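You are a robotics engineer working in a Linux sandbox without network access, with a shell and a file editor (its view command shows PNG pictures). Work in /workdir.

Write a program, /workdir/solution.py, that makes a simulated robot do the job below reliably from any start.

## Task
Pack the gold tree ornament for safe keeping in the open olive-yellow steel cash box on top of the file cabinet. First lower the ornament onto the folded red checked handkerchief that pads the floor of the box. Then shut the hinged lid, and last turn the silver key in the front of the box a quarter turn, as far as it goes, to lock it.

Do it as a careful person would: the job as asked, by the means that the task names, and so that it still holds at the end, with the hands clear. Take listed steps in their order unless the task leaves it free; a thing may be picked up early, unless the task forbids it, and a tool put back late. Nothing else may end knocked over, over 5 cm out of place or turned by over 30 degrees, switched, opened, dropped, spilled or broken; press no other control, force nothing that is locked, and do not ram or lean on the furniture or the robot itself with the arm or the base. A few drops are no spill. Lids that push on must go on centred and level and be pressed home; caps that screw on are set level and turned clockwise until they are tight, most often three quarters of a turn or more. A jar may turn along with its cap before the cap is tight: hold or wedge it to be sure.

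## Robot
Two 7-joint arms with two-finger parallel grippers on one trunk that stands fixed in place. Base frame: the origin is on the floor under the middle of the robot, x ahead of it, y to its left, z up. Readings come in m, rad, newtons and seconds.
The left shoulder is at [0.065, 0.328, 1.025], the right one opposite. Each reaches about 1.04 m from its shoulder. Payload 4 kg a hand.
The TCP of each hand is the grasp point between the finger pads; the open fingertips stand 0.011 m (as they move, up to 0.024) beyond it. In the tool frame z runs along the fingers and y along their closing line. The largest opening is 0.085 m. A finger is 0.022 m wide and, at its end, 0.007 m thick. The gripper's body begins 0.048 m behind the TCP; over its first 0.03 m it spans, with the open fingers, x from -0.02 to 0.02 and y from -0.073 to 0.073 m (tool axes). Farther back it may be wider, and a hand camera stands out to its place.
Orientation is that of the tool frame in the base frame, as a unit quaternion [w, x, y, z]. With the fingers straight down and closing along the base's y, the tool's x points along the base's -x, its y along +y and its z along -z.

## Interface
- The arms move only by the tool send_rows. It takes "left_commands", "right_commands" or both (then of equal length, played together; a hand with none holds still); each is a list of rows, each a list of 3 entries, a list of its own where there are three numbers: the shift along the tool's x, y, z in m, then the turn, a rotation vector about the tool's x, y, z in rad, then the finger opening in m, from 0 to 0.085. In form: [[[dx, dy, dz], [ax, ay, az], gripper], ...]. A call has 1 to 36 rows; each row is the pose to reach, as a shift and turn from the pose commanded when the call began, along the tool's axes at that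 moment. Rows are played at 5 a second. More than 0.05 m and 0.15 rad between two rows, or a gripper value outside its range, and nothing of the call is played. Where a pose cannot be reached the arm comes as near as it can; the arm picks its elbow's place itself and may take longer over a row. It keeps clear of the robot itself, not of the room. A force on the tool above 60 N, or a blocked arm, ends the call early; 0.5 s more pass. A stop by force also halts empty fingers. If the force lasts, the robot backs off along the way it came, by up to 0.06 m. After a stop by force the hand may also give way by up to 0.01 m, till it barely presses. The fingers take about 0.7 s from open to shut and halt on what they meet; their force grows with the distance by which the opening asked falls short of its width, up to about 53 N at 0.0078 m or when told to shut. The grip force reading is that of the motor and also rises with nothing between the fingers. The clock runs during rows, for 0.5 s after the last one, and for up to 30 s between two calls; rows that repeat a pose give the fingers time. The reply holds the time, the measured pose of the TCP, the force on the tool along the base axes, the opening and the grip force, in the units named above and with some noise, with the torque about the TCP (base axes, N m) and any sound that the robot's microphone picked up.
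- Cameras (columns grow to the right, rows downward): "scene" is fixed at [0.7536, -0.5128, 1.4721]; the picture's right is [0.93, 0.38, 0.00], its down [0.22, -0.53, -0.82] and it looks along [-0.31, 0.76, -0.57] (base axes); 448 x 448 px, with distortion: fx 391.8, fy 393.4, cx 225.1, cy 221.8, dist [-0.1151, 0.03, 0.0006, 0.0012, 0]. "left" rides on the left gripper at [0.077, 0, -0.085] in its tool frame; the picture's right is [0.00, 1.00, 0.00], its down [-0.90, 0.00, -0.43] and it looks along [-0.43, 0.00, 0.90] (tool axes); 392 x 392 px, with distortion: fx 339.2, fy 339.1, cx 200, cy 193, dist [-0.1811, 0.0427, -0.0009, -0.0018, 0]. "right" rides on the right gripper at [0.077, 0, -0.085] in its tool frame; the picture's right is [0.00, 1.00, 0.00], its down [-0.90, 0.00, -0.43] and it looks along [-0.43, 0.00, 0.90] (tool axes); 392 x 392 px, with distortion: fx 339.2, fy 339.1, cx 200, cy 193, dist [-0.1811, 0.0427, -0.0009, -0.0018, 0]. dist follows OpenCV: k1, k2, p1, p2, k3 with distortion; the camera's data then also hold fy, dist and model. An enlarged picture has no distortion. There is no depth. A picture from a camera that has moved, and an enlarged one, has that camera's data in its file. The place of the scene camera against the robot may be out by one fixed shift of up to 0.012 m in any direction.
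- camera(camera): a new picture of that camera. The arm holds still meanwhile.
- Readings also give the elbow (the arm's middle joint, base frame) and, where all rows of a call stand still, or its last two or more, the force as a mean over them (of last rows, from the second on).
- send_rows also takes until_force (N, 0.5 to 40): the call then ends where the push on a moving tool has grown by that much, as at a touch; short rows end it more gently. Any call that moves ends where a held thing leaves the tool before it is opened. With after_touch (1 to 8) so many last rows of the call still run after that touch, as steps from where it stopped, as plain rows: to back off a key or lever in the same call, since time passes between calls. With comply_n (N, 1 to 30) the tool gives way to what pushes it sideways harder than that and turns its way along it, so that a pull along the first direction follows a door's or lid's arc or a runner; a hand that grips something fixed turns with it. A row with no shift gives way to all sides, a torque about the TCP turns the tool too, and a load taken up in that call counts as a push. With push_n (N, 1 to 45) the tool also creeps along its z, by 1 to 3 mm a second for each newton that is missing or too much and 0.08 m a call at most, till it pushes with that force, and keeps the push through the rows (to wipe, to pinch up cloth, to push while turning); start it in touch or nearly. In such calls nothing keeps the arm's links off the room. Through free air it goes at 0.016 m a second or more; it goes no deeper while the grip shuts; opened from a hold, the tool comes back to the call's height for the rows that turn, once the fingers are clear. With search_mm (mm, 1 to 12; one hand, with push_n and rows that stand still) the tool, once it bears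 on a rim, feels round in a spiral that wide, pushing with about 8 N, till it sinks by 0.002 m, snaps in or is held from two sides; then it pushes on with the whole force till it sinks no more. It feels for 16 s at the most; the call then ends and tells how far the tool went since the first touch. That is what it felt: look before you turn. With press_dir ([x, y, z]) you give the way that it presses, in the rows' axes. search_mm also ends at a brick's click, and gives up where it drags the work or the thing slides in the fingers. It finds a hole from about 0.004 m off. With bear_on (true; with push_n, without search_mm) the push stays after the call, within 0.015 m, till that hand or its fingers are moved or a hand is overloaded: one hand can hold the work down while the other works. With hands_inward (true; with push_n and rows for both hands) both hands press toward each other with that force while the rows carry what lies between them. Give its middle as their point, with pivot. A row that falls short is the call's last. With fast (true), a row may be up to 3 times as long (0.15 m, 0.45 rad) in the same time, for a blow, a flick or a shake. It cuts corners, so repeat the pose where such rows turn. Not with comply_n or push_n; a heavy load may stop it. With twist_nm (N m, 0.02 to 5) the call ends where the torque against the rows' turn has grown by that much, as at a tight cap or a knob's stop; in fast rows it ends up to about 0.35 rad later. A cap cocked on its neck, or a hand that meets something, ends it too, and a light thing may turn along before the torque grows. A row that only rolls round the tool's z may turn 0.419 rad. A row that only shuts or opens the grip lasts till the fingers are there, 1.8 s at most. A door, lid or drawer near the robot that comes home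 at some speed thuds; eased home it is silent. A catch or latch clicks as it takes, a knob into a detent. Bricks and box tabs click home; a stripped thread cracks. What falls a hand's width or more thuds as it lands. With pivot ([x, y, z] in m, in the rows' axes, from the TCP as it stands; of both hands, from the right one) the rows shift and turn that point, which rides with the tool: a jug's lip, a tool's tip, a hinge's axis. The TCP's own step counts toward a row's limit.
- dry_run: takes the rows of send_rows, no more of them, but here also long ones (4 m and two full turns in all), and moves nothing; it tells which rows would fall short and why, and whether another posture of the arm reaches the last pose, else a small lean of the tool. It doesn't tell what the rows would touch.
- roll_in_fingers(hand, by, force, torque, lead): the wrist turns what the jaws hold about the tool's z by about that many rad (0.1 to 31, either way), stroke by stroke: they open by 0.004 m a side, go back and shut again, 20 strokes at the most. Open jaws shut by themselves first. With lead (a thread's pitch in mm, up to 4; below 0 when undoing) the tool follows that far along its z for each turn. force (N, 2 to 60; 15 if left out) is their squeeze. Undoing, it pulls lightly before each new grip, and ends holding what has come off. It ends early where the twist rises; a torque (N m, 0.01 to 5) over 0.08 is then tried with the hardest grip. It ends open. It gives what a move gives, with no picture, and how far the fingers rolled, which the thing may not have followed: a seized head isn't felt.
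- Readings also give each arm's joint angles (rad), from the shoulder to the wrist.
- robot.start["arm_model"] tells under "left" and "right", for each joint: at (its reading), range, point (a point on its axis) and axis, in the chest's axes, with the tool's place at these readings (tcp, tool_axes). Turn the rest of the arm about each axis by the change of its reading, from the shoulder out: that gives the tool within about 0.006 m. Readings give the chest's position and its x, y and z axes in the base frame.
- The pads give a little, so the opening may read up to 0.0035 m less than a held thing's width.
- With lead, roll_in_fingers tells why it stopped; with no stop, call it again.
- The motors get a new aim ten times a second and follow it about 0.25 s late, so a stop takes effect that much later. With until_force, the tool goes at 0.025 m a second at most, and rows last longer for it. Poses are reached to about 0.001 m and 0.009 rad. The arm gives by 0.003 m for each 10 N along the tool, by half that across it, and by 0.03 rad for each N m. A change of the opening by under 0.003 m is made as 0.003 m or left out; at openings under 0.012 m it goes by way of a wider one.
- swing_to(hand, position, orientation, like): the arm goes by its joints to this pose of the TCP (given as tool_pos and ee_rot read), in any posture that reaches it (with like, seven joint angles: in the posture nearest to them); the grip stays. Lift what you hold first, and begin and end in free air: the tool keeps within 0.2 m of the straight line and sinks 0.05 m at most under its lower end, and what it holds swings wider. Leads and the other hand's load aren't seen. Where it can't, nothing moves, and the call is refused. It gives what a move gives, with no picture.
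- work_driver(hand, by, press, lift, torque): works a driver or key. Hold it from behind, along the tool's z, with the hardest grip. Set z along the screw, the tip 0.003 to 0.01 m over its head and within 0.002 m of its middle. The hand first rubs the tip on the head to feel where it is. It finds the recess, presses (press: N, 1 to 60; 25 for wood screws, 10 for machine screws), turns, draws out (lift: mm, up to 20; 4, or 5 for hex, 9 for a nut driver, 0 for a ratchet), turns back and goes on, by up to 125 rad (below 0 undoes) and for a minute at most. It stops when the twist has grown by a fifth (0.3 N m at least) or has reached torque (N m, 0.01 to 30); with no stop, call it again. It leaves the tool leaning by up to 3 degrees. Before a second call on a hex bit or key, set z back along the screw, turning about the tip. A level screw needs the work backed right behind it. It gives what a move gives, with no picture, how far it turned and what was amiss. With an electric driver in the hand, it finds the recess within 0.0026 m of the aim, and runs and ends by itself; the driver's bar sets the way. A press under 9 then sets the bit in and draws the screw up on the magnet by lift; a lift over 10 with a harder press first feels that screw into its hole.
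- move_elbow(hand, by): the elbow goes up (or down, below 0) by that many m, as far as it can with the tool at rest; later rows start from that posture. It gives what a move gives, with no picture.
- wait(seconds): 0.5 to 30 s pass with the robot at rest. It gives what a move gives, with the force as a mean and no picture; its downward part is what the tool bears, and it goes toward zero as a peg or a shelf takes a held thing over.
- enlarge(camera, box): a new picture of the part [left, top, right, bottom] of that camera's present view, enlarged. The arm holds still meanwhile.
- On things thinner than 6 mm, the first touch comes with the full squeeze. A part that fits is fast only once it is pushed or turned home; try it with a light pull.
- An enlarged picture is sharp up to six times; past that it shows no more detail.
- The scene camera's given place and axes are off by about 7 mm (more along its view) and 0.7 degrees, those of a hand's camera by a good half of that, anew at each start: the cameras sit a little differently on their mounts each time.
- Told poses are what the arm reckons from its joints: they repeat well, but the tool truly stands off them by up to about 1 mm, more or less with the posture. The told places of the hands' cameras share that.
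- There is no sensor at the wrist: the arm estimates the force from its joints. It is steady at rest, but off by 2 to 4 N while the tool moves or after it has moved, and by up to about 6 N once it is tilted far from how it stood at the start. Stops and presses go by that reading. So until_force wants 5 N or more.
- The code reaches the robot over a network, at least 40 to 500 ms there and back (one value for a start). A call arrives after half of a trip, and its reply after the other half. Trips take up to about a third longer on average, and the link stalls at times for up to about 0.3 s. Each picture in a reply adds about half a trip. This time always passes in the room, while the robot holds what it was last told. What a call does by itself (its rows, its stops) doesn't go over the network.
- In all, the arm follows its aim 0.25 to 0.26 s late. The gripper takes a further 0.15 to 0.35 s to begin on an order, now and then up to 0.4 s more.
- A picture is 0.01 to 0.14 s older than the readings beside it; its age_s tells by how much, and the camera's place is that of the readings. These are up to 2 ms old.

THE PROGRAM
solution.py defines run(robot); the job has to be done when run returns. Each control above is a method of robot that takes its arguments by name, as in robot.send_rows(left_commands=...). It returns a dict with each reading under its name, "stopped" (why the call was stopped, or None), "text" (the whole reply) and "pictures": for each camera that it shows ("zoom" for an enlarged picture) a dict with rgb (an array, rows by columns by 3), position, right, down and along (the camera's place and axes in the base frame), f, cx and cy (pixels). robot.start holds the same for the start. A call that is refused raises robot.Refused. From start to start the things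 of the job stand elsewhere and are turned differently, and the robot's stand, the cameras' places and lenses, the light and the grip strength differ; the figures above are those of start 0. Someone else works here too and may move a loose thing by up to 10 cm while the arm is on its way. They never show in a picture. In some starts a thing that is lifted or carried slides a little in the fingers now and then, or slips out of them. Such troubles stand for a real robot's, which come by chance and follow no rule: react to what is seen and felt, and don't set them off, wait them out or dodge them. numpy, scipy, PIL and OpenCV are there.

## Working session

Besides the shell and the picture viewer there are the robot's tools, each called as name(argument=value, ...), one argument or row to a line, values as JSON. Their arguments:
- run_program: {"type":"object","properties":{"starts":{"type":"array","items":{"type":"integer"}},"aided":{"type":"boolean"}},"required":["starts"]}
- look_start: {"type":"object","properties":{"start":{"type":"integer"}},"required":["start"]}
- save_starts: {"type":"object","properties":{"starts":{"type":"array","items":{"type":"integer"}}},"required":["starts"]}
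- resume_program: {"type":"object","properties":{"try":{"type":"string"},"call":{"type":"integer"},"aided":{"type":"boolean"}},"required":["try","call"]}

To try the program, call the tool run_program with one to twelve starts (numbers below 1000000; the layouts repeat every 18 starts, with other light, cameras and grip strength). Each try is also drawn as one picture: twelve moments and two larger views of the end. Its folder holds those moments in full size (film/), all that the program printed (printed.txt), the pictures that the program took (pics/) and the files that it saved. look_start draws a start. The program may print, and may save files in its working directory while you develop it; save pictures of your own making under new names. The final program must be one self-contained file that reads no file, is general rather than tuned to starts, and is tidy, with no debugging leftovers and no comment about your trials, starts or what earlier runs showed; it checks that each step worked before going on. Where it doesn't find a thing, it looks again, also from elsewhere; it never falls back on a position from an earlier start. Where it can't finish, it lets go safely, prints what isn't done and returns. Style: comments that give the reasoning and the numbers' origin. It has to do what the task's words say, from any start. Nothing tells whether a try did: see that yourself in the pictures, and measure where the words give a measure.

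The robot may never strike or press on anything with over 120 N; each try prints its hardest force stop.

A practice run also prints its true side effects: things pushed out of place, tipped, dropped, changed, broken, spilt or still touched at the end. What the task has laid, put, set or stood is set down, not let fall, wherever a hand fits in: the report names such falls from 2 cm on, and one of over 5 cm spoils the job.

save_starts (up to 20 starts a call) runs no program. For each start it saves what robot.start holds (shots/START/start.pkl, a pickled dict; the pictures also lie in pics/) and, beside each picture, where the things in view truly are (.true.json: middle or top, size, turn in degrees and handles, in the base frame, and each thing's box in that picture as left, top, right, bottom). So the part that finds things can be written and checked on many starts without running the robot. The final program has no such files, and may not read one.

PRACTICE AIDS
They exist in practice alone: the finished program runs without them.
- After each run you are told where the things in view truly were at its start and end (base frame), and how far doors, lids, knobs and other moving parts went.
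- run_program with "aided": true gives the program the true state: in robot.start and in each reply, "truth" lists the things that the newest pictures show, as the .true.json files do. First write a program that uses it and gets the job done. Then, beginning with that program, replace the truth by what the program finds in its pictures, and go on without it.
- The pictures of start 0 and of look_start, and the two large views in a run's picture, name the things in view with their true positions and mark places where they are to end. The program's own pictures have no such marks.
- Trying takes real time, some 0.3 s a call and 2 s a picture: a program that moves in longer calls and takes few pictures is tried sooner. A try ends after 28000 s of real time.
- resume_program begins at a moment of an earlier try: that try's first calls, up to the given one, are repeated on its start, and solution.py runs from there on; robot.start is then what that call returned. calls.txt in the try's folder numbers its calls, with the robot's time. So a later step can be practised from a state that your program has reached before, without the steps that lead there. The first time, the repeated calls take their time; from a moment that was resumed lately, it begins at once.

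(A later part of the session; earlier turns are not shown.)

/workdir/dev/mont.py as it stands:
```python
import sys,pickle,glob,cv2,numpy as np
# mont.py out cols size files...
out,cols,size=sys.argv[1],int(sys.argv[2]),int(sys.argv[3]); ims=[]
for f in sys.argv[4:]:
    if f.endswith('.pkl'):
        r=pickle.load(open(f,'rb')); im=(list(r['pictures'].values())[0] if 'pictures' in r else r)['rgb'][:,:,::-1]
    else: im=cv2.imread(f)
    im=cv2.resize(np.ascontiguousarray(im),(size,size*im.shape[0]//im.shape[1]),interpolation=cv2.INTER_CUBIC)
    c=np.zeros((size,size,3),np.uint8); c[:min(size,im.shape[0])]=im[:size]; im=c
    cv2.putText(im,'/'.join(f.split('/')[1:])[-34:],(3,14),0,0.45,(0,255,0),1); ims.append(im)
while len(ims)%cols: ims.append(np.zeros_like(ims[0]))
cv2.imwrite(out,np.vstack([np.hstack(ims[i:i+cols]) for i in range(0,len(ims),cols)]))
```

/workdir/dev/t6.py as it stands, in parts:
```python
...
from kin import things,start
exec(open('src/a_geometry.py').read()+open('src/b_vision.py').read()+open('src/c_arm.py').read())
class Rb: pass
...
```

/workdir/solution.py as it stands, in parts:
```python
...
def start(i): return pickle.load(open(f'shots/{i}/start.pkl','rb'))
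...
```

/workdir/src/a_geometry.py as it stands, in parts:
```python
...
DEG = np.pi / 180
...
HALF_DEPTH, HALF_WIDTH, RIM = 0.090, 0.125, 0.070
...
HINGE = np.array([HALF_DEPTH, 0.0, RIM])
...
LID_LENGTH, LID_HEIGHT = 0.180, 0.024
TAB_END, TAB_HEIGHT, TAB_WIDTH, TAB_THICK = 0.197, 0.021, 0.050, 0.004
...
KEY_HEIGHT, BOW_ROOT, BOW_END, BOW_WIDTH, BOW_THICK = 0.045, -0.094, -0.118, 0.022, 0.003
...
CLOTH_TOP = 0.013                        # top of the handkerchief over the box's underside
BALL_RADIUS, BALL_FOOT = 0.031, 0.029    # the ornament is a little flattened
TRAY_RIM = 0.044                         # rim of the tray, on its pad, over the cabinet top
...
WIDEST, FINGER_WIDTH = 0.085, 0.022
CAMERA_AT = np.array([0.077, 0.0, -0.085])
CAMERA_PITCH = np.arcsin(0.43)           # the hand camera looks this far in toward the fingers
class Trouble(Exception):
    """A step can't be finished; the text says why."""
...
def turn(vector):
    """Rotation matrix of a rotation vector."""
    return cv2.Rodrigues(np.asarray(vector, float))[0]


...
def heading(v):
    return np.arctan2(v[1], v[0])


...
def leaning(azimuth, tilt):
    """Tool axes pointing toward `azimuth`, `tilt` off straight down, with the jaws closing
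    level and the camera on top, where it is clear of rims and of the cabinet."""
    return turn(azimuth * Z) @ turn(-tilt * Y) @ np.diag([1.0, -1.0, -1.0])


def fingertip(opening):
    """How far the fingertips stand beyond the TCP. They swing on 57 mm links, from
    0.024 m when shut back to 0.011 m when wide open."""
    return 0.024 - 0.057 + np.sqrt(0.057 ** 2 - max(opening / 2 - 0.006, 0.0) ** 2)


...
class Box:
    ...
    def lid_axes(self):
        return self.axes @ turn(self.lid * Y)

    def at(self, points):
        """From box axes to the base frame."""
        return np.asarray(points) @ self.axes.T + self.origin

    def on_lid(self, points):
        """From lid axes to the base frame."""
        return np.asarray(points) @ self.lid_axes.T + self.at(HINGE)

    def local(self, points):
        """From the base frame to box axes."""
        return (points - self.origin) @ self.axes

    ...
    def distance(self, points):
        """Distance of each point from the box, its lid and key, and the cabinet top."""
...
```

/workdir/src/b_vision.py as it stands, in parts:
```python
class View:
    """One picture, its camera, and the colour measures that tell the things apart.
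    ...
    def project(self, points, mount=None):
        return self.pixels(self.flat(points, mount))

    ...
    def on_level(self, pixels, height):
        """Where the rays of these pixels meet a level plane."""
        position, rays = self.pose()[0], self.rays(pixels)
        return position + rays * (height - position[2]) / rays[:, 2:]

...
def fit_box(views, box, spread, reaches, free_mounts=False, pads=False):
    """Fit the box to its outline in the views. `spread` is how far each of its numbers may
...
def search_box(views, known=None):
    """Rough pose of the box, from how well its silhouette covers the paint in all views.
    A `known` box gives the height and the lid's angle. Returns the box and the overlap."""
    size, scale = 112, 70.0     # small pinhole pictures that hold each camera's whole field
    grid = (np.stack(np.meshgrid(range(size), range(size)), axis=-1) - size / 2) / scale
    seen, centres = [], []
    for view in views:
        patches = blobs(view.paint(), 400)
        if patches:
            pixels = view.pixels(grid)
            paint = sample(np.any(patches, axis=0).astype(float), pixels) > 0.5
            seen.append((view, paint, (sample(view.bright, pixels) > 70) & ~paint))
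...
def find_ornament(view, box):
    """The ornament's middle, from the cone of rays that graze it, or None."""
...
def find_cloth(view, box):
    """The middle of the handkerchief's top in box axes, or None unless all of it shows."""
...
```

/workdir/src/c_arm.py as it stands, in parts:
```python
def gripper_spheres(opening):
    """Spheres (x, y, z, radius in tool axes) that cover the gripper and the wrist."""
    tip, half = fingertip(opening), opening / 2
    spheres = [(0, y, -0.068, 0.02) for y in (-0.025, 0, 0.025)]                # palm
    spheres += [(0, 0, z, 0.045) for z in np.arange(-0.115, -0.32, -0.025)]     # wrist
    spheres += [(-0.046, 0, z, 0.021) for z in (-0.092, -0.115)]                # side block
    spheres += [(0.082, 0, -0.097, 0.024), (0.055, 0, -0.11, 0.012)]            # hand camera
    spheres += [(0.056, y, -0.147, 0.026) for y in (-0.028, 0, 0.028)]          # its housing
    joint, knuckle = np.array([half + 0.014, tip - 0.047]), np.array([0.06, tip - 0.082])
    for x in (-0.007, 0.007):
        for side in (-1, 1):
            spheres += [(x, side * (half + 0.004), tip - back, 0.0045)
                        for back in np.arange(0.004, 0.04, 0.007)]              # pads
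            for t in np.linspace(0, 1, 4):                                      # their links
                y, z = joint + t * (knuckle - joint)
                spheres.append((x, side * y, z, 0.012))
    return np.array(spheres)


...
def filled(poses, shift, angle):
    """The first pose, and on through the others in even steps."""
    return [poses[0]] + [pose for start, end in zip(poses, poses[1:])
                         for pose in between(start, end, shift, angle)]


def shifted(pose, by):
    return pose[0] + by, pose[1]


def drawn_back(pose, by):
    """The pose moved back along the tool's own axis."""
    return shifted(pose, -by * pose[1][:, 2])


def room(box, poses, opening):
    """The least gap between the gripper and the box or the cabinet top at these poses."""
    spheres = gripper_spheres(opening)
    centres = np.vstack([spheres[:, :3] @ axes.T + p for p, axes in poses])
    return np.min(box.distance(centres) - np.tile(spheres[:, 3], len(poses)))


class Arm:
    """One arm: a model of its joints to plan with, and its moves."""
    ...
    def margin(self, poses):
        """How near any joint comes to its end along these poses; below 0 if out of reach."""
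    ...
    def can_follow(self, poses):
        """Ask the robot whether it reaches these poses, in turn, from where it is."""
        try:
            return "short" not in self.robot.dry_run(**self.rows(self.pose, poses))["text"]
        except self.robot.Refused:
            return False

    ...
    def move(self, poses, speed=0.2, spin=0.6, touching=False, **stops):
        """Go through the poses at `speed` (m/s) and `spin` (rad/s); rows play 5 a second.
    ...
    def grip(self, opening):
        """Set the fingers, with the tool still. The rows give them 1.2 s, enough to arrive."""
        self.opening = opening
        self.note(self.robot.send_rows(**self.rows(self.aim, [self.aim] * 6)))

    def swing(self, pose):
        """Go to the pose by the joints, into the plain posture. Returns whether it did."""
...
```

```bash
cd /workdir; python3 - <<'E'
s=open('src/c_arm.py').read()
s=s.replace('''def gripper_spheres(opening):
    """Spheres (x, y, z, radius in tool axes) that cover the gripper and the wrist."""''','''def gripper_spheres(poses, opening, pads=True):
    """Centres and radii of spheres that cover the gripper and the wrist at these poses."""''')
s=s.replace('''            spheres += [(x, side * (half + 0.004), tip - back, 0.0045)
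                        for back in np.arange(0.004, 0.04, 0.007)]              # pads
            for t in np.linspace(0, 1, 4):                                      # their links
                y, z = joint + t * (knuckle - joint)
                spheres.append((x, side * y, z, 0.012))
    return np.array(spheres)
''','''            for t in np.linspace(0, 1, 4):                                      # finger links
                y, z = joint + t * (knuckle - joint)
                spheres.append((x, side * y, z, 0.011))
            if pads:
                spheres += [(x, side * (half + 0.004), tip - back, 0.0045)
                            for back in np.arange(0.004, 0.04, 0.007)]
    spheres = np.array(spheres)
    return (np.vstack([spheres[:, :3] @ axes.T + p for p, axes in poses]),
            np.tile(spheres[:, 3], len(poses)))
''')
s=s.replace('''def room(box, poses, opening):''','''def room(box, poses, opening, pads=True):''').replace('''    spheres = gripper_spheres(opening)
    centres = np.vstack([spheres[:, :3] @ axes.T + p for p, axes in poses])
    return np.min(box.distance(centres) - np.tile(spheres[:, 3], len(poses)))''','''    centres, radii = gripper_spheres(poses, opening, pads)
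    return np.min(box.distance(centres) - radii)''')
s=s.replace('''def drawn_back(''','''def raised(pose, height):
    """The pose moved straight up to at least this height."""
    return shifted(pose, max(height - pose[0][2], 0) * Z)


def drawn_back(''')
open('src/c_arm.py','w').write(s)
E
cat > src/d_job.py <<'E'
BALL_OPEN, BALL_GRIP = 0.075, 0.057
BALL_AHEAD = 0.004          # the ornament's middle beyond the TCP
TAB_OPEN, TAB_GRIP = 0.068, 0.047
OVER_LID = 0.38


def tab_pose(box, tilt):
    axes, along = leaning(box.yaw, tilt), box.lid_axes[:, 0]
    reach = 0.003 + 0.008 * abs(axes[:, 2] @ along) + FINGER_WIDTH / 2 * abs(axes[:, 0] @ along)
    point = box.on_lid([-LID_LENGTH - reach, 0, TAB_HEIGHT])
    return drawn_back((point, axes), fingertip(TAB_WIDTH) - 0.008)


def key_pose(box, tilt, roll):
    axes = turn(-roll * box.axes[:, 0]) @ leaning(box.yaw, tilt)
    return drawn_back((box.at([-0.108, 0, KEY_HEIGHT]), axes), fingertip(0) - 0.008)


class Job:
    def __init__(self, robot):
        self.robot = robot
        self.readings = dict(robot.start)
        self.arms = {hand: Arm(robot, hand, self.readings) for hand in ("left", "right")}
        self.mounts = {camera: np.zeros(6) for camera in ("scene", "left", "right")}
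        self.arm = None
        self.surveyed = set()
        self.box = None
        self.cloth = None

    def view_of(self, camera, picture):
        arm = self.arms.get(camera)
        return View(camera, picture, self.mounts[camera], arm and (*arm.pose, arm.width))

    def look(self, camera=None):
        camera = camera or self.arm.hand
        return self.view_of(camera, self.robot.camera(camera=camera)["pictures"][camera])

    def find_box(self):
        views = [self.view_of(*item) for item in self.robot.start["pictures"].items()]
        box, overlap = search_box(views)
        self.box, shares = fit_box(views, box, [0.03, 0.03, 0.03, 0.2, 0.2], (10, 5, 3), True)
        self.log("start", overlap, shares)
        return views

    def log(self, *a):
        pass

    def travel(self, pose):
        arm, box, here = self.arm, self.box, self.arm.pose
        enough = min(0.025, room(box, [here, pose], arm.opening)) - 0.003
        routes = [[pose]] + [[raised(here, box.z + h), raised(pose, box.z + h), pose]
                             for h in (0.16, 0.25, OVER_LID)]
        for route in routes:
            if (room(box, filled([here, *route], 0.02, 0.15), arm.opening) >= enough
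                    and arm.can_follow(route)):
                if not arm.move(route):
                    return
                break
        self.log("travel by swing")
        arm.move([raised(arm.pose, box.z + OVER_LID)])
        if not arm.swing(raised(pose, box.z + OVER_LID)) or arm.move([pose]):
            raise Trouble("no way")

    def viewpoint(self, target, distance, azimuth, tilt):
        options = [(a, t) for a in range(-90, 91, 15) for t in range(-20, 21, 10)]
        for a, t in sorted(options, key=lambda o: np.hypot(o[0], 2 * o[1])):
            axes = leaning(self.box.yaw + azimuth + a * DEG, tilt + t * DEG + CAMERA_PITCH)
            sight = (axes @ turn(-CAMERA_PITCH * Y))[:, 2]
            pose = target - distance * sight - axes @ CAMERA_AT, axes
            if room(self.box, [pose], WIDEST) > 0.035 and self.arm.margin([pose]) > 0.3:
                return pose
        raise Trouble("no viewpoint")

    def use(self, arm):
        if arm is self.arm:
            return
        for other in self.arms.values():
            if other is not arm:
                other.move([raised(other.pose, self.box.z + OVER_LID)])
                side = np.sign(other.shoulder[1])
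                if not other.swing((other.shoulder + [0.22, 0.14 * side, 0.17], leaning(0.5 * side, 0.1))):
                    raise Trouble("park")
        self.arm = arm
        middle = self.box.at([0.03, 0, 0.09])
        poses = [self.viewpoint(middle, d, a * DEG, t * DEG)
                 for d, a, t in ((0.44, -60, 25), (0.40, -10, 35), (0.40, 30, 10))]
        arm.opening = WIDEST
        arm.move([raised(arm.pose, self.box.z + OVER_LID)])
        if not arm.swing(raised(poses[0], self.box.z + OVER_LID)):
            raise Trouble("swing in")
        views = []
        for pose in poses:
            self.travel(pose)
            views.append(self.look())
        views.append(self.look("scene"))
        self.box, shares = fit_box(views, self.box, [0.02, 0.02, 0.02, 0.1, 0.1], (14, 7, 3), True)
        self.log("survey", shares)
        self.box, shares = fit_box(views, self.box, [0.02, 0.02, 0.02, 0.1, 0.1], (6, 3, 3), True, True)
        self.log("survey+pads", shares, self.mounts[arm.hand])
        return views

    def refit(self):
        view = self.look()
        self.box, shares = fit_box([view], self.box, [0.004, 0.004, 0.0005, 0.02, 0.05], (8, 4, 3))
        self.log("refit", shares)
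        return view

    def best(self, options):
        return max(options, key=lambda o: o[0])

    def plan_carry(self, ball, rest):
        box, best = self.box, None
        height = box.z + RIM + BALL_FOOT + 0.012

        def holding(point, azimuth, tilt):
            return drawn_back((point, leaning(azimuth, tilt)), BALL_AHEAD)

        def choices(arm, point, tilt, over_tray):
            found = []
            for azimuth in heading(point - arm.shoulder) + np.arange(-90, 91, 10) * DEG:
                low = holding(point, azimuth, tilt)
                poses = [low, shifted(low, 0.04 * Z), shifted(low, 0.08 * Z)]
                quality = room(box, poses, BALL_OPEN) / 0.02
                if over_tray:
                    centres, radii = gripper_spheres([low], BALL_OPEN, pads=False)
                    quality = min(quality, (np.min(centres[:, 2] - radii) - box.z - TRAY_RIM + 0.005) / 0.012)
                if quality > 0.1:
                    quality = min(quality, arm.margin(poses[::2]) / 0.5, 1)
                if quality > 0.1:
                    found.append((quality, azimuth))
            return found

        for arm in self.arms.values():
            for tilt in np.arange(0, 56, 5) * DEG:
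                picks = choices(arm, ball, tilt, True)
                places = choices(arm, rest, tilt, False) if picks else []
                for q1, a1 in picks:
                    for q2, a2 in places:
                        score = min(q1, q2) + 0.1 * (q1 + q2) - 0.05 * abs(a1 - a2) - 0.2 * tilt + 0.25 * (arm is self.arm)
                        if best is None or score > best[0]:
                            best = score, arm, tilt, a1, a2, q1, q2
        if best is None:
            raise Trouble("unreachable")
        self.log("plan", best[1].hand, best[0], np.array(best[2:5]) / DEG, best[5:])
        return best[1], leaning(best[3], best[2]), leaning(best[4], best[2])

    def pack(self, views):
        box = self.box
        balls = [b for v in views if (b := find_ornament(v, box)) is not None]
        ball = np.mean([v.on_level(v.project(b), box.z + 0.037)[0] for v in views if (b := find_ornament(v, box)) is not None], axis=0)
        rest = box.at([0, 0, CLOTH_TOP + BALL_FOOT])
        arm, pick, place = self.plan_carry(ball, rest)
        views = self.use(arm)
        self.log("cloth", [find_cloth(v, self.box) for v in views])
        for attempt in range(3):
            arm.opening = BALL_OPEN
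            for height in (0.14, 0.075):
                self.travel(drawn_back((ball + height * Z, pick), BALL_AHEAD))
                seen = find_ornament(self.look(), self.box)
                self.log("ball", seen)
                if seen is None:
                    self.look("scene")
                    raise Trouble("ball lost")
                moved, ball = np.linalg.norm((seen - ball)[:2]), seen
                if moved > 0.02:
                    self.look("scene")
                    break
            else:
                break
        box = self.box
        ball[2] = box.z + 0.037
        low = drawn_back((ball, pick), BALL_AHEAD)
        arm.move([shifted(low, 0.075 * Z)])
        self.log("down", arm.move([low], speed=0.04, until_force=8))
        self.log("ball", find_ornament(self.look(), self.box))
        arm.grip(BALL_GRIP)
        self.look()
        carry = box.z + RIM + BALL_FOOT + 0.012
        self.log("lift", arm.move([shifted(low, (carry - ball[2]) * Z)], speed=0.06))
        self.log("ball", find_ornament(self.look(), self.box))
        b = box.local(ball)
        way = [(box.at([0.0, b[1], carry - box.z]), pick), (box.at([0, 0, carry - box.z]), place)]
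        self.log("carry", arm.move([drawn_back(p, BALL_AHEAD) for p in way], speed=0.1, spin=0.4))
        self.log("ball", find_ornament(self.look(), self.box))
        self.look("scene")
        down = drawn_back((box.at([0, 0, CLOTH_TOP + BALL_FOOT]), place), BALL_AHEAD)
        self.log("lower", arm.move([shifted(down, -0.003 * Z)], speed=0.04, until_force=6), arm.pose[0] - down[0])
        self.log("ball", find_ornament(self.look(), self.box))
        arm.grip(BALL_OPEN)
        arm.move([shifted(down, 0.12 * Z)], speed=0.08)
        self.log("ball", find_ornament(self.look(), self.box))

    def shut(self):
        options = []
        for arm in self.arms.values():
            for t0, t1 in ((45, 45), (60, 30), (40, 25), (55, 45)):
                poses = [tab_pose(replace(self.box, lid=a), t * DEG) for a, t in zip(np.linspace(self.box.lid, 0, 6), np.linspace(t0, t1, 6))]
                options.append((min(arm.margin(poses), 0.6) + 0.3 * (arm is self.arm), arm, t0 * DEG, t1 * DEG))
        score, arm, t0, t1 = self.best(options)
        self.log("lid plan", arm.hand, score, t0 / DEG, t1 / DEG)
        self.use(arm)
        arm.opening = TAB_OPEN
        self.travel(self.viewpoint(self.box.at([0.06, 0, 0.14]), 0.34, 0, t0 - CAMERA_PITCH))
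        self.refit()
        box = self.box
        self.travel(drawn_back(tab_pose(box, t0), 0.05))
        self.look()
        self.log("to tab", arm.move([tab_pose(box, t0)], speed=0.04, until_force=8))
        arm.grip(TAB_GRIP)
        arm.heard = ""
        for a, b in zip(np.linspace(0, 1, 4), np.linspace(0, 1, 4)[1:]):
            arc = [tab_pose(replace(box, lid=box.lid + t * (6 * DEG - box.lid)), t0 + t * (t1 - t0)) for t in np.linspace(a, b, 10)[1:]]
            self.log("arc", arm.move(arc, speed=0.08, touching=True))
        self.log("home", arm.move([tab_pose(replace(box, lid=a * DEG), t1) for a in (3, 0, -2)], speed=0.03, touching=True, until_force=12), "click" in arm.heard, arm.pose[0] - tab_pose(replace(box, lid=0), t1)[0])
        arm.grip(TAB_OPEN)
        self.box = replace(box, lid=0.0)
        arm.move([drawn_back(tab_pose(self.box, t1), 0.06)], speed=0.1)

    def lock(self):
        options = []
        for arm in self.arms.values():
            for tilt in np.arange(30, 56, 5) * DEG:
                poses = [key_pose(self.box, tilt, r * DEG) for r in (0, 25, 45, 20, -10, -45, -20, 0)]
                options.append((min(arm.margin(poses) / 0.4, room(self.box, poses, 0.04, False) / 0.015, 1) + 0.3 * (arm is self.arm), arm, tilt))
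        score, arm, tilt = self.best(options)
        self.log("key plan", arm.hand, score, tilt / DEG)
        self.use(arm)
        arm.opening = 0.06
        self.travel(self.viewpoint(self.box.at([-0.03, 0, 0.06]), 0.33, 0, 25 * DEG))
        self.refit()
        box = self.box
        self.travel(self.viewpoint(self.box.at([-0.1, 0, KEY_HEIGHT]), 0.2, 0, 35 * DEG))
        self.look()
        for r0, r1, opening in ((0, 45, 0.04), (-45, 2, 0.025)):
            arm.opening = opening
            self.travel(drawn_back(key_pose(box, tilt, r0 * DEG), 0.045))
            self.look()
            self.log("to key", arm.move([key_pose(box, tilt, r0 * DEG)], speed=0.04, until_force=8))
            arm.grip(0.0)
            arm.heard = ""
            self.log("turn", arm.move([key_pose(box, tilt, r * DEG) for r in np.linspace(r0, r1, 16)[1:]], spin=0.3, touching=True), "click" in arm.heard)
            arm.grip(opening)
            arm.move([drawn_back(key_pose(box, tilt, r1 * DEG), 0.045)], speed=0.08)
            self.travel(self.viewpoint(self.box.at([-0.1, 0, KEY_HEIGHT]), 0.2, 0, 35 * DEG))
            self.look()
        self.travel(self.viewpoint(self.box.at([-0.03, 0, 0.06]), 0.33, 0, 25 * DEG))
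        self.refit()


def run(robot):
    job = Job(robot)
    try:
        job.pack(job.find_box())
        job.shut()
        job.lock()
    except Trouble as trouble:
        print("not done:", trouble)
E
cat > dev/hook.py <<'E'


# ---- dev hook ----
import pickle as _pk, sys as _sys
_out=open('log.txt','w')
def _fmt(a):
    if isinstance(a,np.ndarray) and a.ndim==1: return '['+' '.join('%.4g'%x if abs(x)>=1 else '%.4f'%x for x in a)+']'
    if isinstance(a,(list,tuple)): return '('+' '.join(_fmt(x) for x in a)+')'
    if isinstance(a,(float,np.floating)): return '%.3f'%a
    return str(a)
def _w(*a): _out.write(' '.join(_fmt(x) for x in a)+'\n'); _out.flush()
_T={}; _N=[0]
def _truth(r):
    for t in r.get('truth',[]) or []: _T[t['name']]=t
class _Rb:
    def __init__(s,r): s.r=r; s.start=r.start; s.Refused=r.Refused; _truth(r.start)
    def __getattr__(s,n):
        def f(**k):
            try: r=getattr(s.r,n)(**k)
            except s.r.Refused as e: _w('   REFUSED',n,e); raise
            _truth(r)
            extra=[l for l in r['text'].split('\n') if not l.startswith(('left_','right_','clock','chest','taken')) and 'allow a turn' not in l]
            if n=='dry_run':
                if 'short' in r['text']: _w('   dry',r['text'][:150])
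            elif 'clock' in r:
                h=k.get('hand') or ('left' if 'left_commands' in k else 'right')
                _w('   %s %s t%.0f'%(n[:5],h[0],r['clock']),'F',r[h+'_contact_force'].__repr__(),'T',r[h+'_ft_torque'].__repr__(),'w %.4f %.0f'%(r[h+'_grip_width'],r[h+'_gripper_force']),'q',str(np.round(r[h+'_joint angles'],1).tolist()).replace(' ',''),'ez %.2f'%r[h+'_elbow'][2],*extra)
            s.last=r
            return r
        return f
_view_of=Job.view_of
def _vo(self,camera,picture):
    v=_view_of(self,camera,picture); v.tag='%02d_%s'%(_N[0],camera); _N[0]+=1
    _pk.dump(dict(picture,camera=camera,tool=v.tool,mount=v.mount.copy(),box=self.box and self.box.numbers,truth=dict(_T),step=_sys._getframe(2).f_code.co_name),open(v.tag+'.pkl','wb'))
    _w('   pic',v.tag)
    return v
Job.view_of=_vo
def _log(self,*a):
    e=[]
    if a[0] in('start','survey','survey+pads','refit') and 'folded handkerchief' in _T:
        p=np.array(_T['cash box lid']['pivot']); e=['ERR hinge',np.round((self.box.at(HINGE)-p)*1e3,1).tolist(),'yaw %.2f'%(self.box.yaw/DEG-45),'lid %.2f'%(self.box.lid/DEG-_T['cash box lid']['now'])]
    if a[0]=='ball' and a[1] is not None and 'tree ornament' in _T: e=['ERR',np.round((a[1]-_T['tree ornament']['centre'])*1e3,1).tolist()]
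    _w(*a,*[str(x) for x in e])
Job.log=_log
_run=run
def run(robot):
    _run(_Rb(robot))
E
cat > dev/build.sh <<'E'
#!/bin/bash
cd /workdir; cat src/a_geometry.py src/b_vision.py src/c_arm.py src/d_job.py > solution.py
[ "$1" = final ] || cat dev/hook.py >> solution.py
python3 -c "import ast;ast.parse(open('solution.py').read())"
E
chmod +x dev/build.sh; dev/build.sh
```

```text
(no output)
```

run_program(
  starts=[0,5,11],
  aided=true,
)

```text
start 0: the program ran to its end; ended at 43 s after 26 calls; force stops 0; side effects: none; picture: runs/007_start0/film.png
truly, at the start (base frame, m): tree ornament middle [0.819, 0.112, 0.77], turned -135.0 degrees; folded handkerchief middle [0.593, 0.182, 0.741], turned -135.0 degrees; cash box lid middle [0.688, 0.278, 0.886], turned to 105.0 degrees (shut 0.0, open 105.0); cash box key middle [0.521, 0.111, 0.778], turned to 90.0 degrees (shut 0.0, open 90.0)
truly, at the end (base frame, m): tree ornament middle [0.878, 0.132, 0.77], turned -134.0 degrees; folded handkerchief middle [0.593, 0.182, 0.741], turned -135.0 degrees; cash box lid middle [0.688, 0.278, 0.886], turned to 105.0 degrees (shut 0.0, open 105.0); cash box key middle [0.521, 0.111, 0.778], turned to 90.0 degrees (shut 0.0, open 90.0); clear tray middle [0.819, 0.112, 0.757], turned -45.0 degrees; writing pad middle [0.793, 0.067, 0.735], turned -45.0 degrees; cash box middle [0.593, 0.182, 0.768], turned -45.0 degrees
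truly, parts that move: cash box lid turns from 0 (shut) to 105 (open) degrees: 105 at the start, 105 to 105 on the way, 105 at the end; cash box key turns from 0 (shut) to 90 (open) degrees: 90 at the start, 90 to 90 on the way, 90 at the end
not done: no way

start 5: the program ran to its end; ended at 122 s after 87 calls; force stops 0; side effects: none; picture: runs/007_start5/film.png
truly, at the start (base frame, m): tree ornament middle [0.67, 0.034, 0.77], turned -135.0 degrees; folded handkerchief middle [0.444, 0.105, 0.741], turned -135.0 degrees; cash box lid middle [0.54, 0.2, 0.886], turned to 105.0 degrees (shut 0.0, open 105.0); cash box key middle [0.372, 0.033, 0.778], turned to 90.0 degrees (shut 0.0, open 90.0); cash box middle [0.444, 0.105, 0.768], turned -45.0 degrees
truly, at the end (base frame, m): tree ornament middle [0.615, 0.017, 0.77], turned -134.0 degrees; cash box lid middle [0.435, 0.093, 0.826], turned to -0.0 degrees (shut 0.0, open 105.0); cash box key middle [0.365, 0.022, 0.778], turned to 0.0 degrees (shut 0.0, open 90.0); cash box middle [0.436, 0.094, 0.768], turned -45.0 degrees; writing pad middle [0.644, -0.01, 0.735], turned -45.0 degrees; clear tray middle [0.676, 0.033, 0.757], turned -46.0 degrees
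truly, parts that move: cash box lid turns from 0 (shut) to 105 (open) degrees: 105 at the start, -0 to 105 on the way, -0 at the end; cash box key turns from 0 (shut) to 90 (open) degrees: 90 at the start, -0 to 90 on the way, 0 at the end

start 11: the program ran to its end; ended at 38 s after 26 calls; force stops 0; side effects: none; picture: runs/007_start11/film.png
truly, at the start (base frame, m): tree ornament middle [0.897, 0.12, 0.77], turned -135.0 degrees; folded handkerchief middle [0.671, 0.19, 0.741], turned -135.0 degrees; cash box lid middle [0.767, 0.286, 0.886], turned to 105.0 degrees (shut 0.0, open 105.0); cash box key middle [0.599, 0.119, 0.778], turned to 90.0 degrees (shut 0.0, open 90.0)
truly, at the end (base frame, m): tree ornament middle [0.943, 0.14, 0.77], turned -134.0 degrees; cash box lid middle [0.767, 0.286, 0.886], turned to 105.0 degrees (shut 0.0, open 105.0); clear tray middle [0.897, 0.12, 0.757], turned -45.0 degrees; writing pad middle [0.871, 0.075, 0.735], turned -45.0 degrees; cash box middle [0.671, 0.19, 0.768], turned -45.0 degrees
truly, parts that move: cash box lid turns from 0 (shut) to 105 (open) degrees: 105 at the start, 105 to 105 on the way, 105 at the end; cash box key turns from 0 (shut) to 90 (open) degrees: 90 at the start, 90 to 90 on the way, 90 at the end
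not done: no way
```

```bash
cd /workdir; ls runs; echo; grep -v "^   pic" runs/007_start0/log.txt | cut -c1-170 | tail -32; echo; grep -v "^   pic" runs/007_start5/log.txt | cut -c1-190 | grep -v "^   send.*ez [0-9.]*$"
```

```text
002_start0
003_start10
004_start10
005_start0
006_start0
007_start0
007_start11
007_start5

start 0.771 (0.826 0.918 0.842) ERR hinge [5.0, -0.9, 1.0] yaw -0.09 lid 0.72
plan left 0.763 [20 -6.04 -5.353] (0.667 1)
   send_ r t4 F [0.0, 0.0, 0.1] T [-0.01, 0.01, -0.04] w 0.0851 0 q [0.6,0.2,-0.1,1.3,0.0,1.6,2.5] ez 1.44
   swing r t11 F [-1.7, -1.0, 0.0] T [0.29, -0.38, -0.05] w 0.0851 0 q [-0.6,-0.2,0.0,1.5,-0.0,1.7,0.1] ez 1.44
   send_ l t12 F [0.2, -0.9, 0.6] T [0.07, 0.02, -0.01] w 0.0851 0 q [2.0,-0.5,1.1,1.4,0.5,1.9,2.4] ez 1.40
   swing l t21 F [0.2, -1.3, 1.7] T [0.31, 0.34, 0.15] w 0.0851 0 q [-0.8,-0.2,-0.4,2.1,-1.1,0.9,1.6] ez 1.44
   send_ l t22 F [-0.6, -1.0, 2.8] T [0.26, 0.27, 0.24] w 0.0851 0 q [-0.8,-0.2,-0.4,2.2,-1.1,0.9,1.6] ez 1.44
   send_ l t28 F [1.5, 4.9, 2.4] T [-0.5, 0.48, -0.36] w 0.0851 0 q [-1.6,-1.8,-0.6,1.8,-1.2,1.5,-0.3] ez 0.94
   send_ l t31 F [0.0, 2.6, 2.2] T [-0.44, 0.1, -0.02] w 0.0851 0 q [-2.1,-1.2,-0.9,1.0,-1.1,1.9,-0.8] ez 1.16
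survey (0.750 0.893 0.779 0.837) ERR hinge [0.9, 0.1, -3.1] yaw 0.37 lid 0.33
survey+pads (0.839 0.903 0.771 0.814) [0.0008 -0.0043 0.0012 0.0000 0.0114 -0.0016] ERR hinge [0.9, 0.1, -2.3] yaw 0.05 lid 0.49
cloth ([-0.0020 0.0020 0.0130] [-0.0027 0.0001 0.0130] [-0.0017 -0.0002 0.0130] [-0.0031 -0.0059 0.0130])
   send_ l t37 F [1.3, 0.9, -0.5] T [-0.26, -0.01, 0.0] w 0.0752 0 q [-2.6,-1.3,-1.6,0.5,-1.5,1.5,0.1] ez 1.13
ball [0.8150 0.1123 0.7529] ERR [-4.0, 0.3, -17.1]
   send_ l t39 F [2.5, 2.0, 0.8] T [-0.22, 0.29, 0.17] w 0.0752 0 q [-2.5,-1.4,-1.6,0.7,-1.6,1.4,0.2] ez 1.09
ball [0.8788 0.1345 0.7562] ERR [0.8, 2.5, -13.8]
   dry left hand would fall short: row 1 (row 1: joint 4 at its end (1 is at the shoulder); short by 0.023 m and 0.0 rad; no clear posture reaches the last p
   dry left hand would fall short: row 2, 3 (row 2: joint 4 at its end (1 is at the shoulder); short by 0.021 m and 0.0 rad; no clear posture reaches the las
   dry left hand would fall short: row 2, 3 (row 2: joint 4 at its end (1 is at the shoulder); short by 0.05 m and 0.0 rad; no clear posture reaches the last
   dry left hand would fall short: row 1, 2, 3 (row 1: joint 4 at its end (1 is at the shoulder); short by 0.09 m and 0.0 rad; no clear posture reaches the l
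travel by swing
   send_ l t43 F [-0.1, 0.7, -0.7] T [-0.05, -0.04, 0.02] w 0.0752 0 q [-2.8,-1.2,-1.6,0.0,-1.5,1.6,-0.2] ez 1.19 left hand out of reach, approached as far as the arm can

start 0.834 (0.818 0.841 0.637) ERR hinge [2.2, -3.6, -2.2] yaw 0.03 lid 0.37
plan left 1.196 [0.0000 -106.5 -111] (1 1)
   swing r t10 F [0.4, -0.5, 1.0] T [0.19, 0.11, -0.08] w 0.0852 0 q [-0.6,-0.2,0.0,1.5,-0.0,1.7,0.1] ez 1.44
   swing l t25 F [0.9, 0.3, 1.8] T [-0.15, 0.55, 0.05] w 0.0852 0 q [1.8,-0.2,0.2,2.2,1.0,1.4,-1.9] ez 1.44
survey (0.776 0.900 0.636 0.811) ERR hinge [0.2, 1.6, -1.0] yaw 0.10 lid -0.08
survey+pads (0.786 0.903 0.649 0.804) [0.0040 -0.0020 -0.0048 0.0050 -0.0033 -0.0031] ERR hinge [0.3, 1.6, -0.6] yaw 0.12 lid 0.01
cloth ([-0.0016 -0.0010 0.0130] [-0.0027 0.0001 0.0130] [-0.0013 -0.0001 0.0130] [-0.0017 -0.0038 0.0130])
ball [0.6717 0.0373 0.7581] ERR [1.7, 3.3, -11.9]
ball [0.6112 0.0221 0.7580] ERR [-3.8, 5.1, -12.0]
ball [0.6156 0.0198 0.7579] ERR [0.6, 2.8, -12.1]
ball [0.6156 0.0201 0.7612] ERR [0.6, 3.1, -8.8]
   send_ l t46 F [0.6, -0.2, 4.7] T [-0.15, 0.15, -0.04] w 0.0757 1 q [0.4,1.0,-0.3,1.0,0.3,1.1,1.2] ez 1.24 stopped in row 9 (left hand): the force on the tool changed by as much as was ask
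down stopped in row 9 (left hand): the force on the tool changed by as much as was asked; the commanded pose now lies on the row's line, as far along as the tool got
ball [0.6152 0.0196 0.7653] ERR [0.2, 2.6, -4.7]
lift None
ball [0.6163 0.0201 0.7605] ERR [1.3, 3.1, -9.5]
carry None
ball None
lower None [-0.0003 0.0005 -0.0027]
ball None
ball None
lid plan left 0.900 45.000 45.000
refit (0.669) ERR hinge [-0.6, -0.1, -0.2] yaw 0.44 lid 1.00
to tab None
arc None
arc None
arc None
   send_ l t84 F [1.3, -2.0, 2.9] T [0.13, 0.22, 0.5] w 0.0500 23 q [1.4,0.8,0.3,1.7,0.6,1.1,-2.4] ez 1.31 heard: click stopped in row 4 (left hand): the force on the tool changed by as much
home stopped in row 4 (left hand): the force on the tool changed by as much as was asked; the commanded pose now lies on the row's line, as far along as the tool got True [0.0027 0.0014 0.01
key plan left 1.300 55.000
refit (0.833) ERR hinge [-0.2, 2.2, 0.3] yaw 0.52 lid 0.83
to key None
   send_ l t100 F [0.9, -3.7, 2.8] T [0.18, 0.22, 0.44] w 0.0219 55 q [1.6,1.0,0.4,1.8,0.7,1.0,-2.8] ez 1.24 left hand out of reach, approached as far as the arm can: row 6 (row 6: the arm w
turn out of reach False
   send_ l t102 F [0.9, -3.2, 1.8] T [0.12, 0.13, 0.36] w 0.0405 0 q [1.6,1.0,0.4,1.8,0.7,1.0,-2.8] ez 1.24 left hand out of reach, approached as far as the arm can: row 1 (row 1: the arm wo
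to key None
   send_ l t115 F [1.3, -4.6, 6.5] T [0.7, 0.8, 0.07] w 0.0032 52 q [1.5,1.0,0.3,1.6,0.6,1.1,-2.5] ez 1.24 heard: click
turn None True
refit (0.873) ERR hinge [0.3, 1.7, 0.7] yaw 0.41 lid 0.61
```

View /workdir/runs/007_start5/film.png

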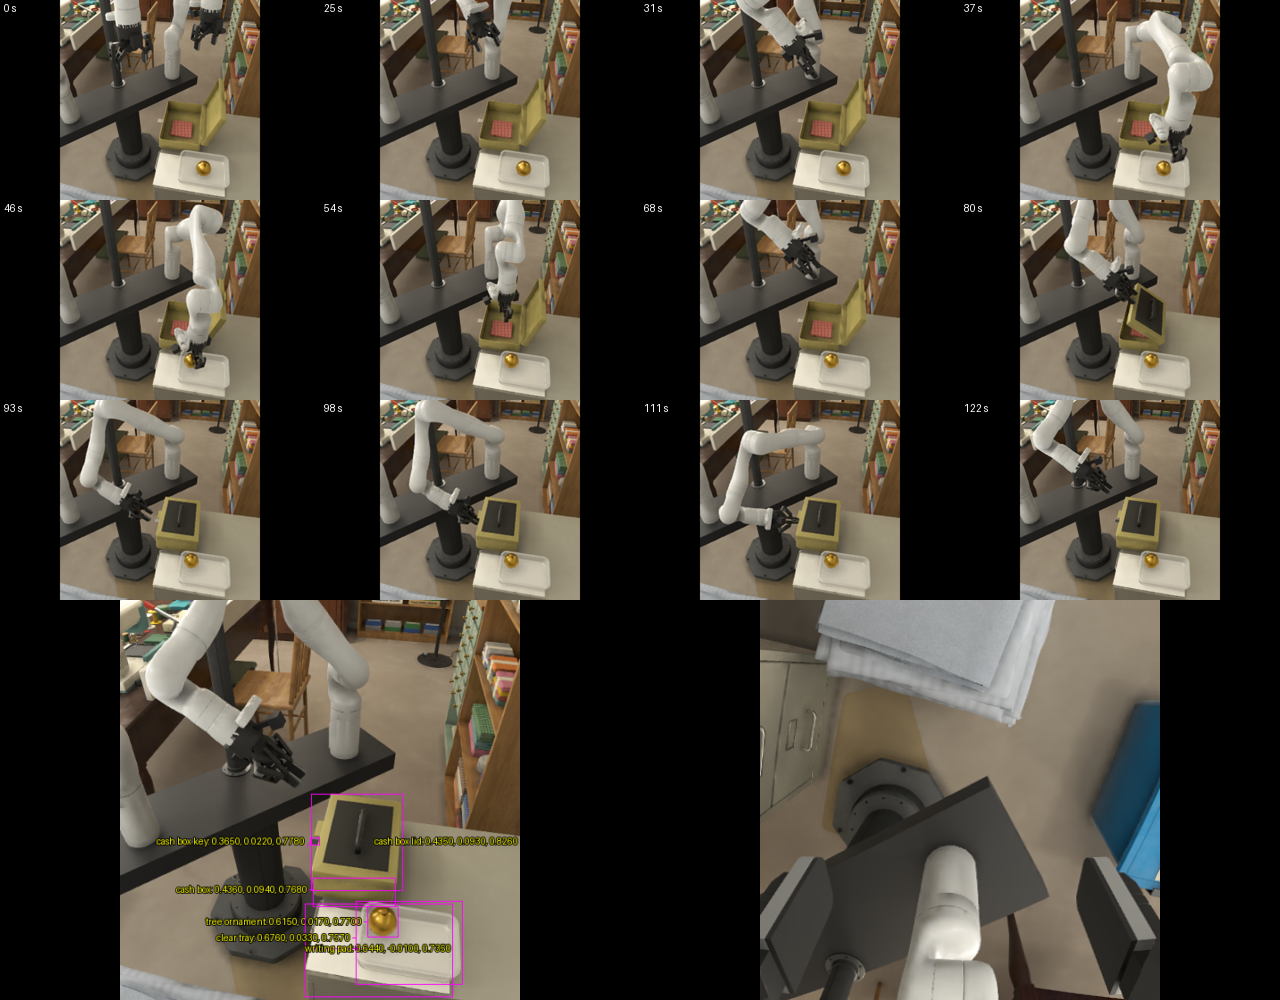

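```bash
cd /workdir; grep -n -A12 "^to tab" runs/007_start5/log.txt | cut -c1-130; grep "out of reach" runs/007_start5/log.txt | cut -c150-400; ls runs/007_start5/*.pkl | head -16 | xargs -n1 basename | tr '\n' ' '; python3 dev/mont.py dev/m.png 3 400 runs/007_start5/0[4789]*.pkl runs/007_start5/1[12]*.pkl runs/007_start0/0[78]*.pkl runs/007_start11/08*.pkl
```

```text
64:to tab None
65-   send_ l t75 F [1.9, -2.0, 1.6] T [-0.11, 0.06, 0.5] w 0.0500 23 q [1.0,0.5,0.4,1.8,0.7,0.9,-1.9] ez 1.40
66-   send_ l t78 F [-0.4, 1.4, 1.6] T [-0.03, 0.06, 0.34] w 0.0500 22 q [1.2,0.5,0.4,1.8,0.7,1.1,-2.0] ez 1.40
67-arc None
68-   send_ l t80 F [4.0, 0.8, -0.2] T [0.03, 0.54, 0.72] w 0.0500 23 q [1.4,0.6,0.3,1.7,0.6,1.2,-2.2] ez 1.37
69-arc None
70-   send_ l t83 F [4.4, -0.1, 1.2] T [-0.03, 0.33, 0.44] w 0.0500 23 q [1.4,0.8,0.3,1.7,0.6,1.1,-2.4] ez 1.32
71-arc None
72-   send_ l t84 F [1.3, -2.0, 2.9] T [0.13, 0.22, 0.5] w 0.0500 23 q [1.4,0.8,0.3,1.7,0.6,1.1,-2.4] ez 1.31 heard: click stopped
73-home stopped in row 4 (left hand): the force on the tool changed by as much as was asked; the commanded pose now lies on the ro
74-   send_ l t86 F [0.7, -2.5, 1.8] T [0.07, 0.17, 0.21] w 0.0689 0 q [1.4,0.8,0.3,1.7,0.6,1.1,-2.4] ez 1.31
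75-   send_ l t88 F [0.4, -0.5, 1.0] T [-0.06, 0.22, 0.01] w 0.0689 0 q [1.5,0.8,0.3,1.6,0.5,1.2,-2.4] ez 1.32
76-key plan left 1.300 55.000
r as the arm can: row 6 (row 6: the arm would meet the robot's body; short by 0.0 m and 0.052 rad)

 as the arm can: row 1 (row 1: the arm would meet the robot's body; short by 0.009 m and 0.105 rad)
00_scene.pkl 01_right.pkl 02_left.pkl 03_left.pkl 04_left.pkl 05_left.pkl 06_scene.pkl 07_left.pkl 08_left.pkl 09_scene.pkl 10_left.pkl 11_left.pkl 12_left.pkl 13_left.pkl 14_left.pkl 15_left.pkl 
```

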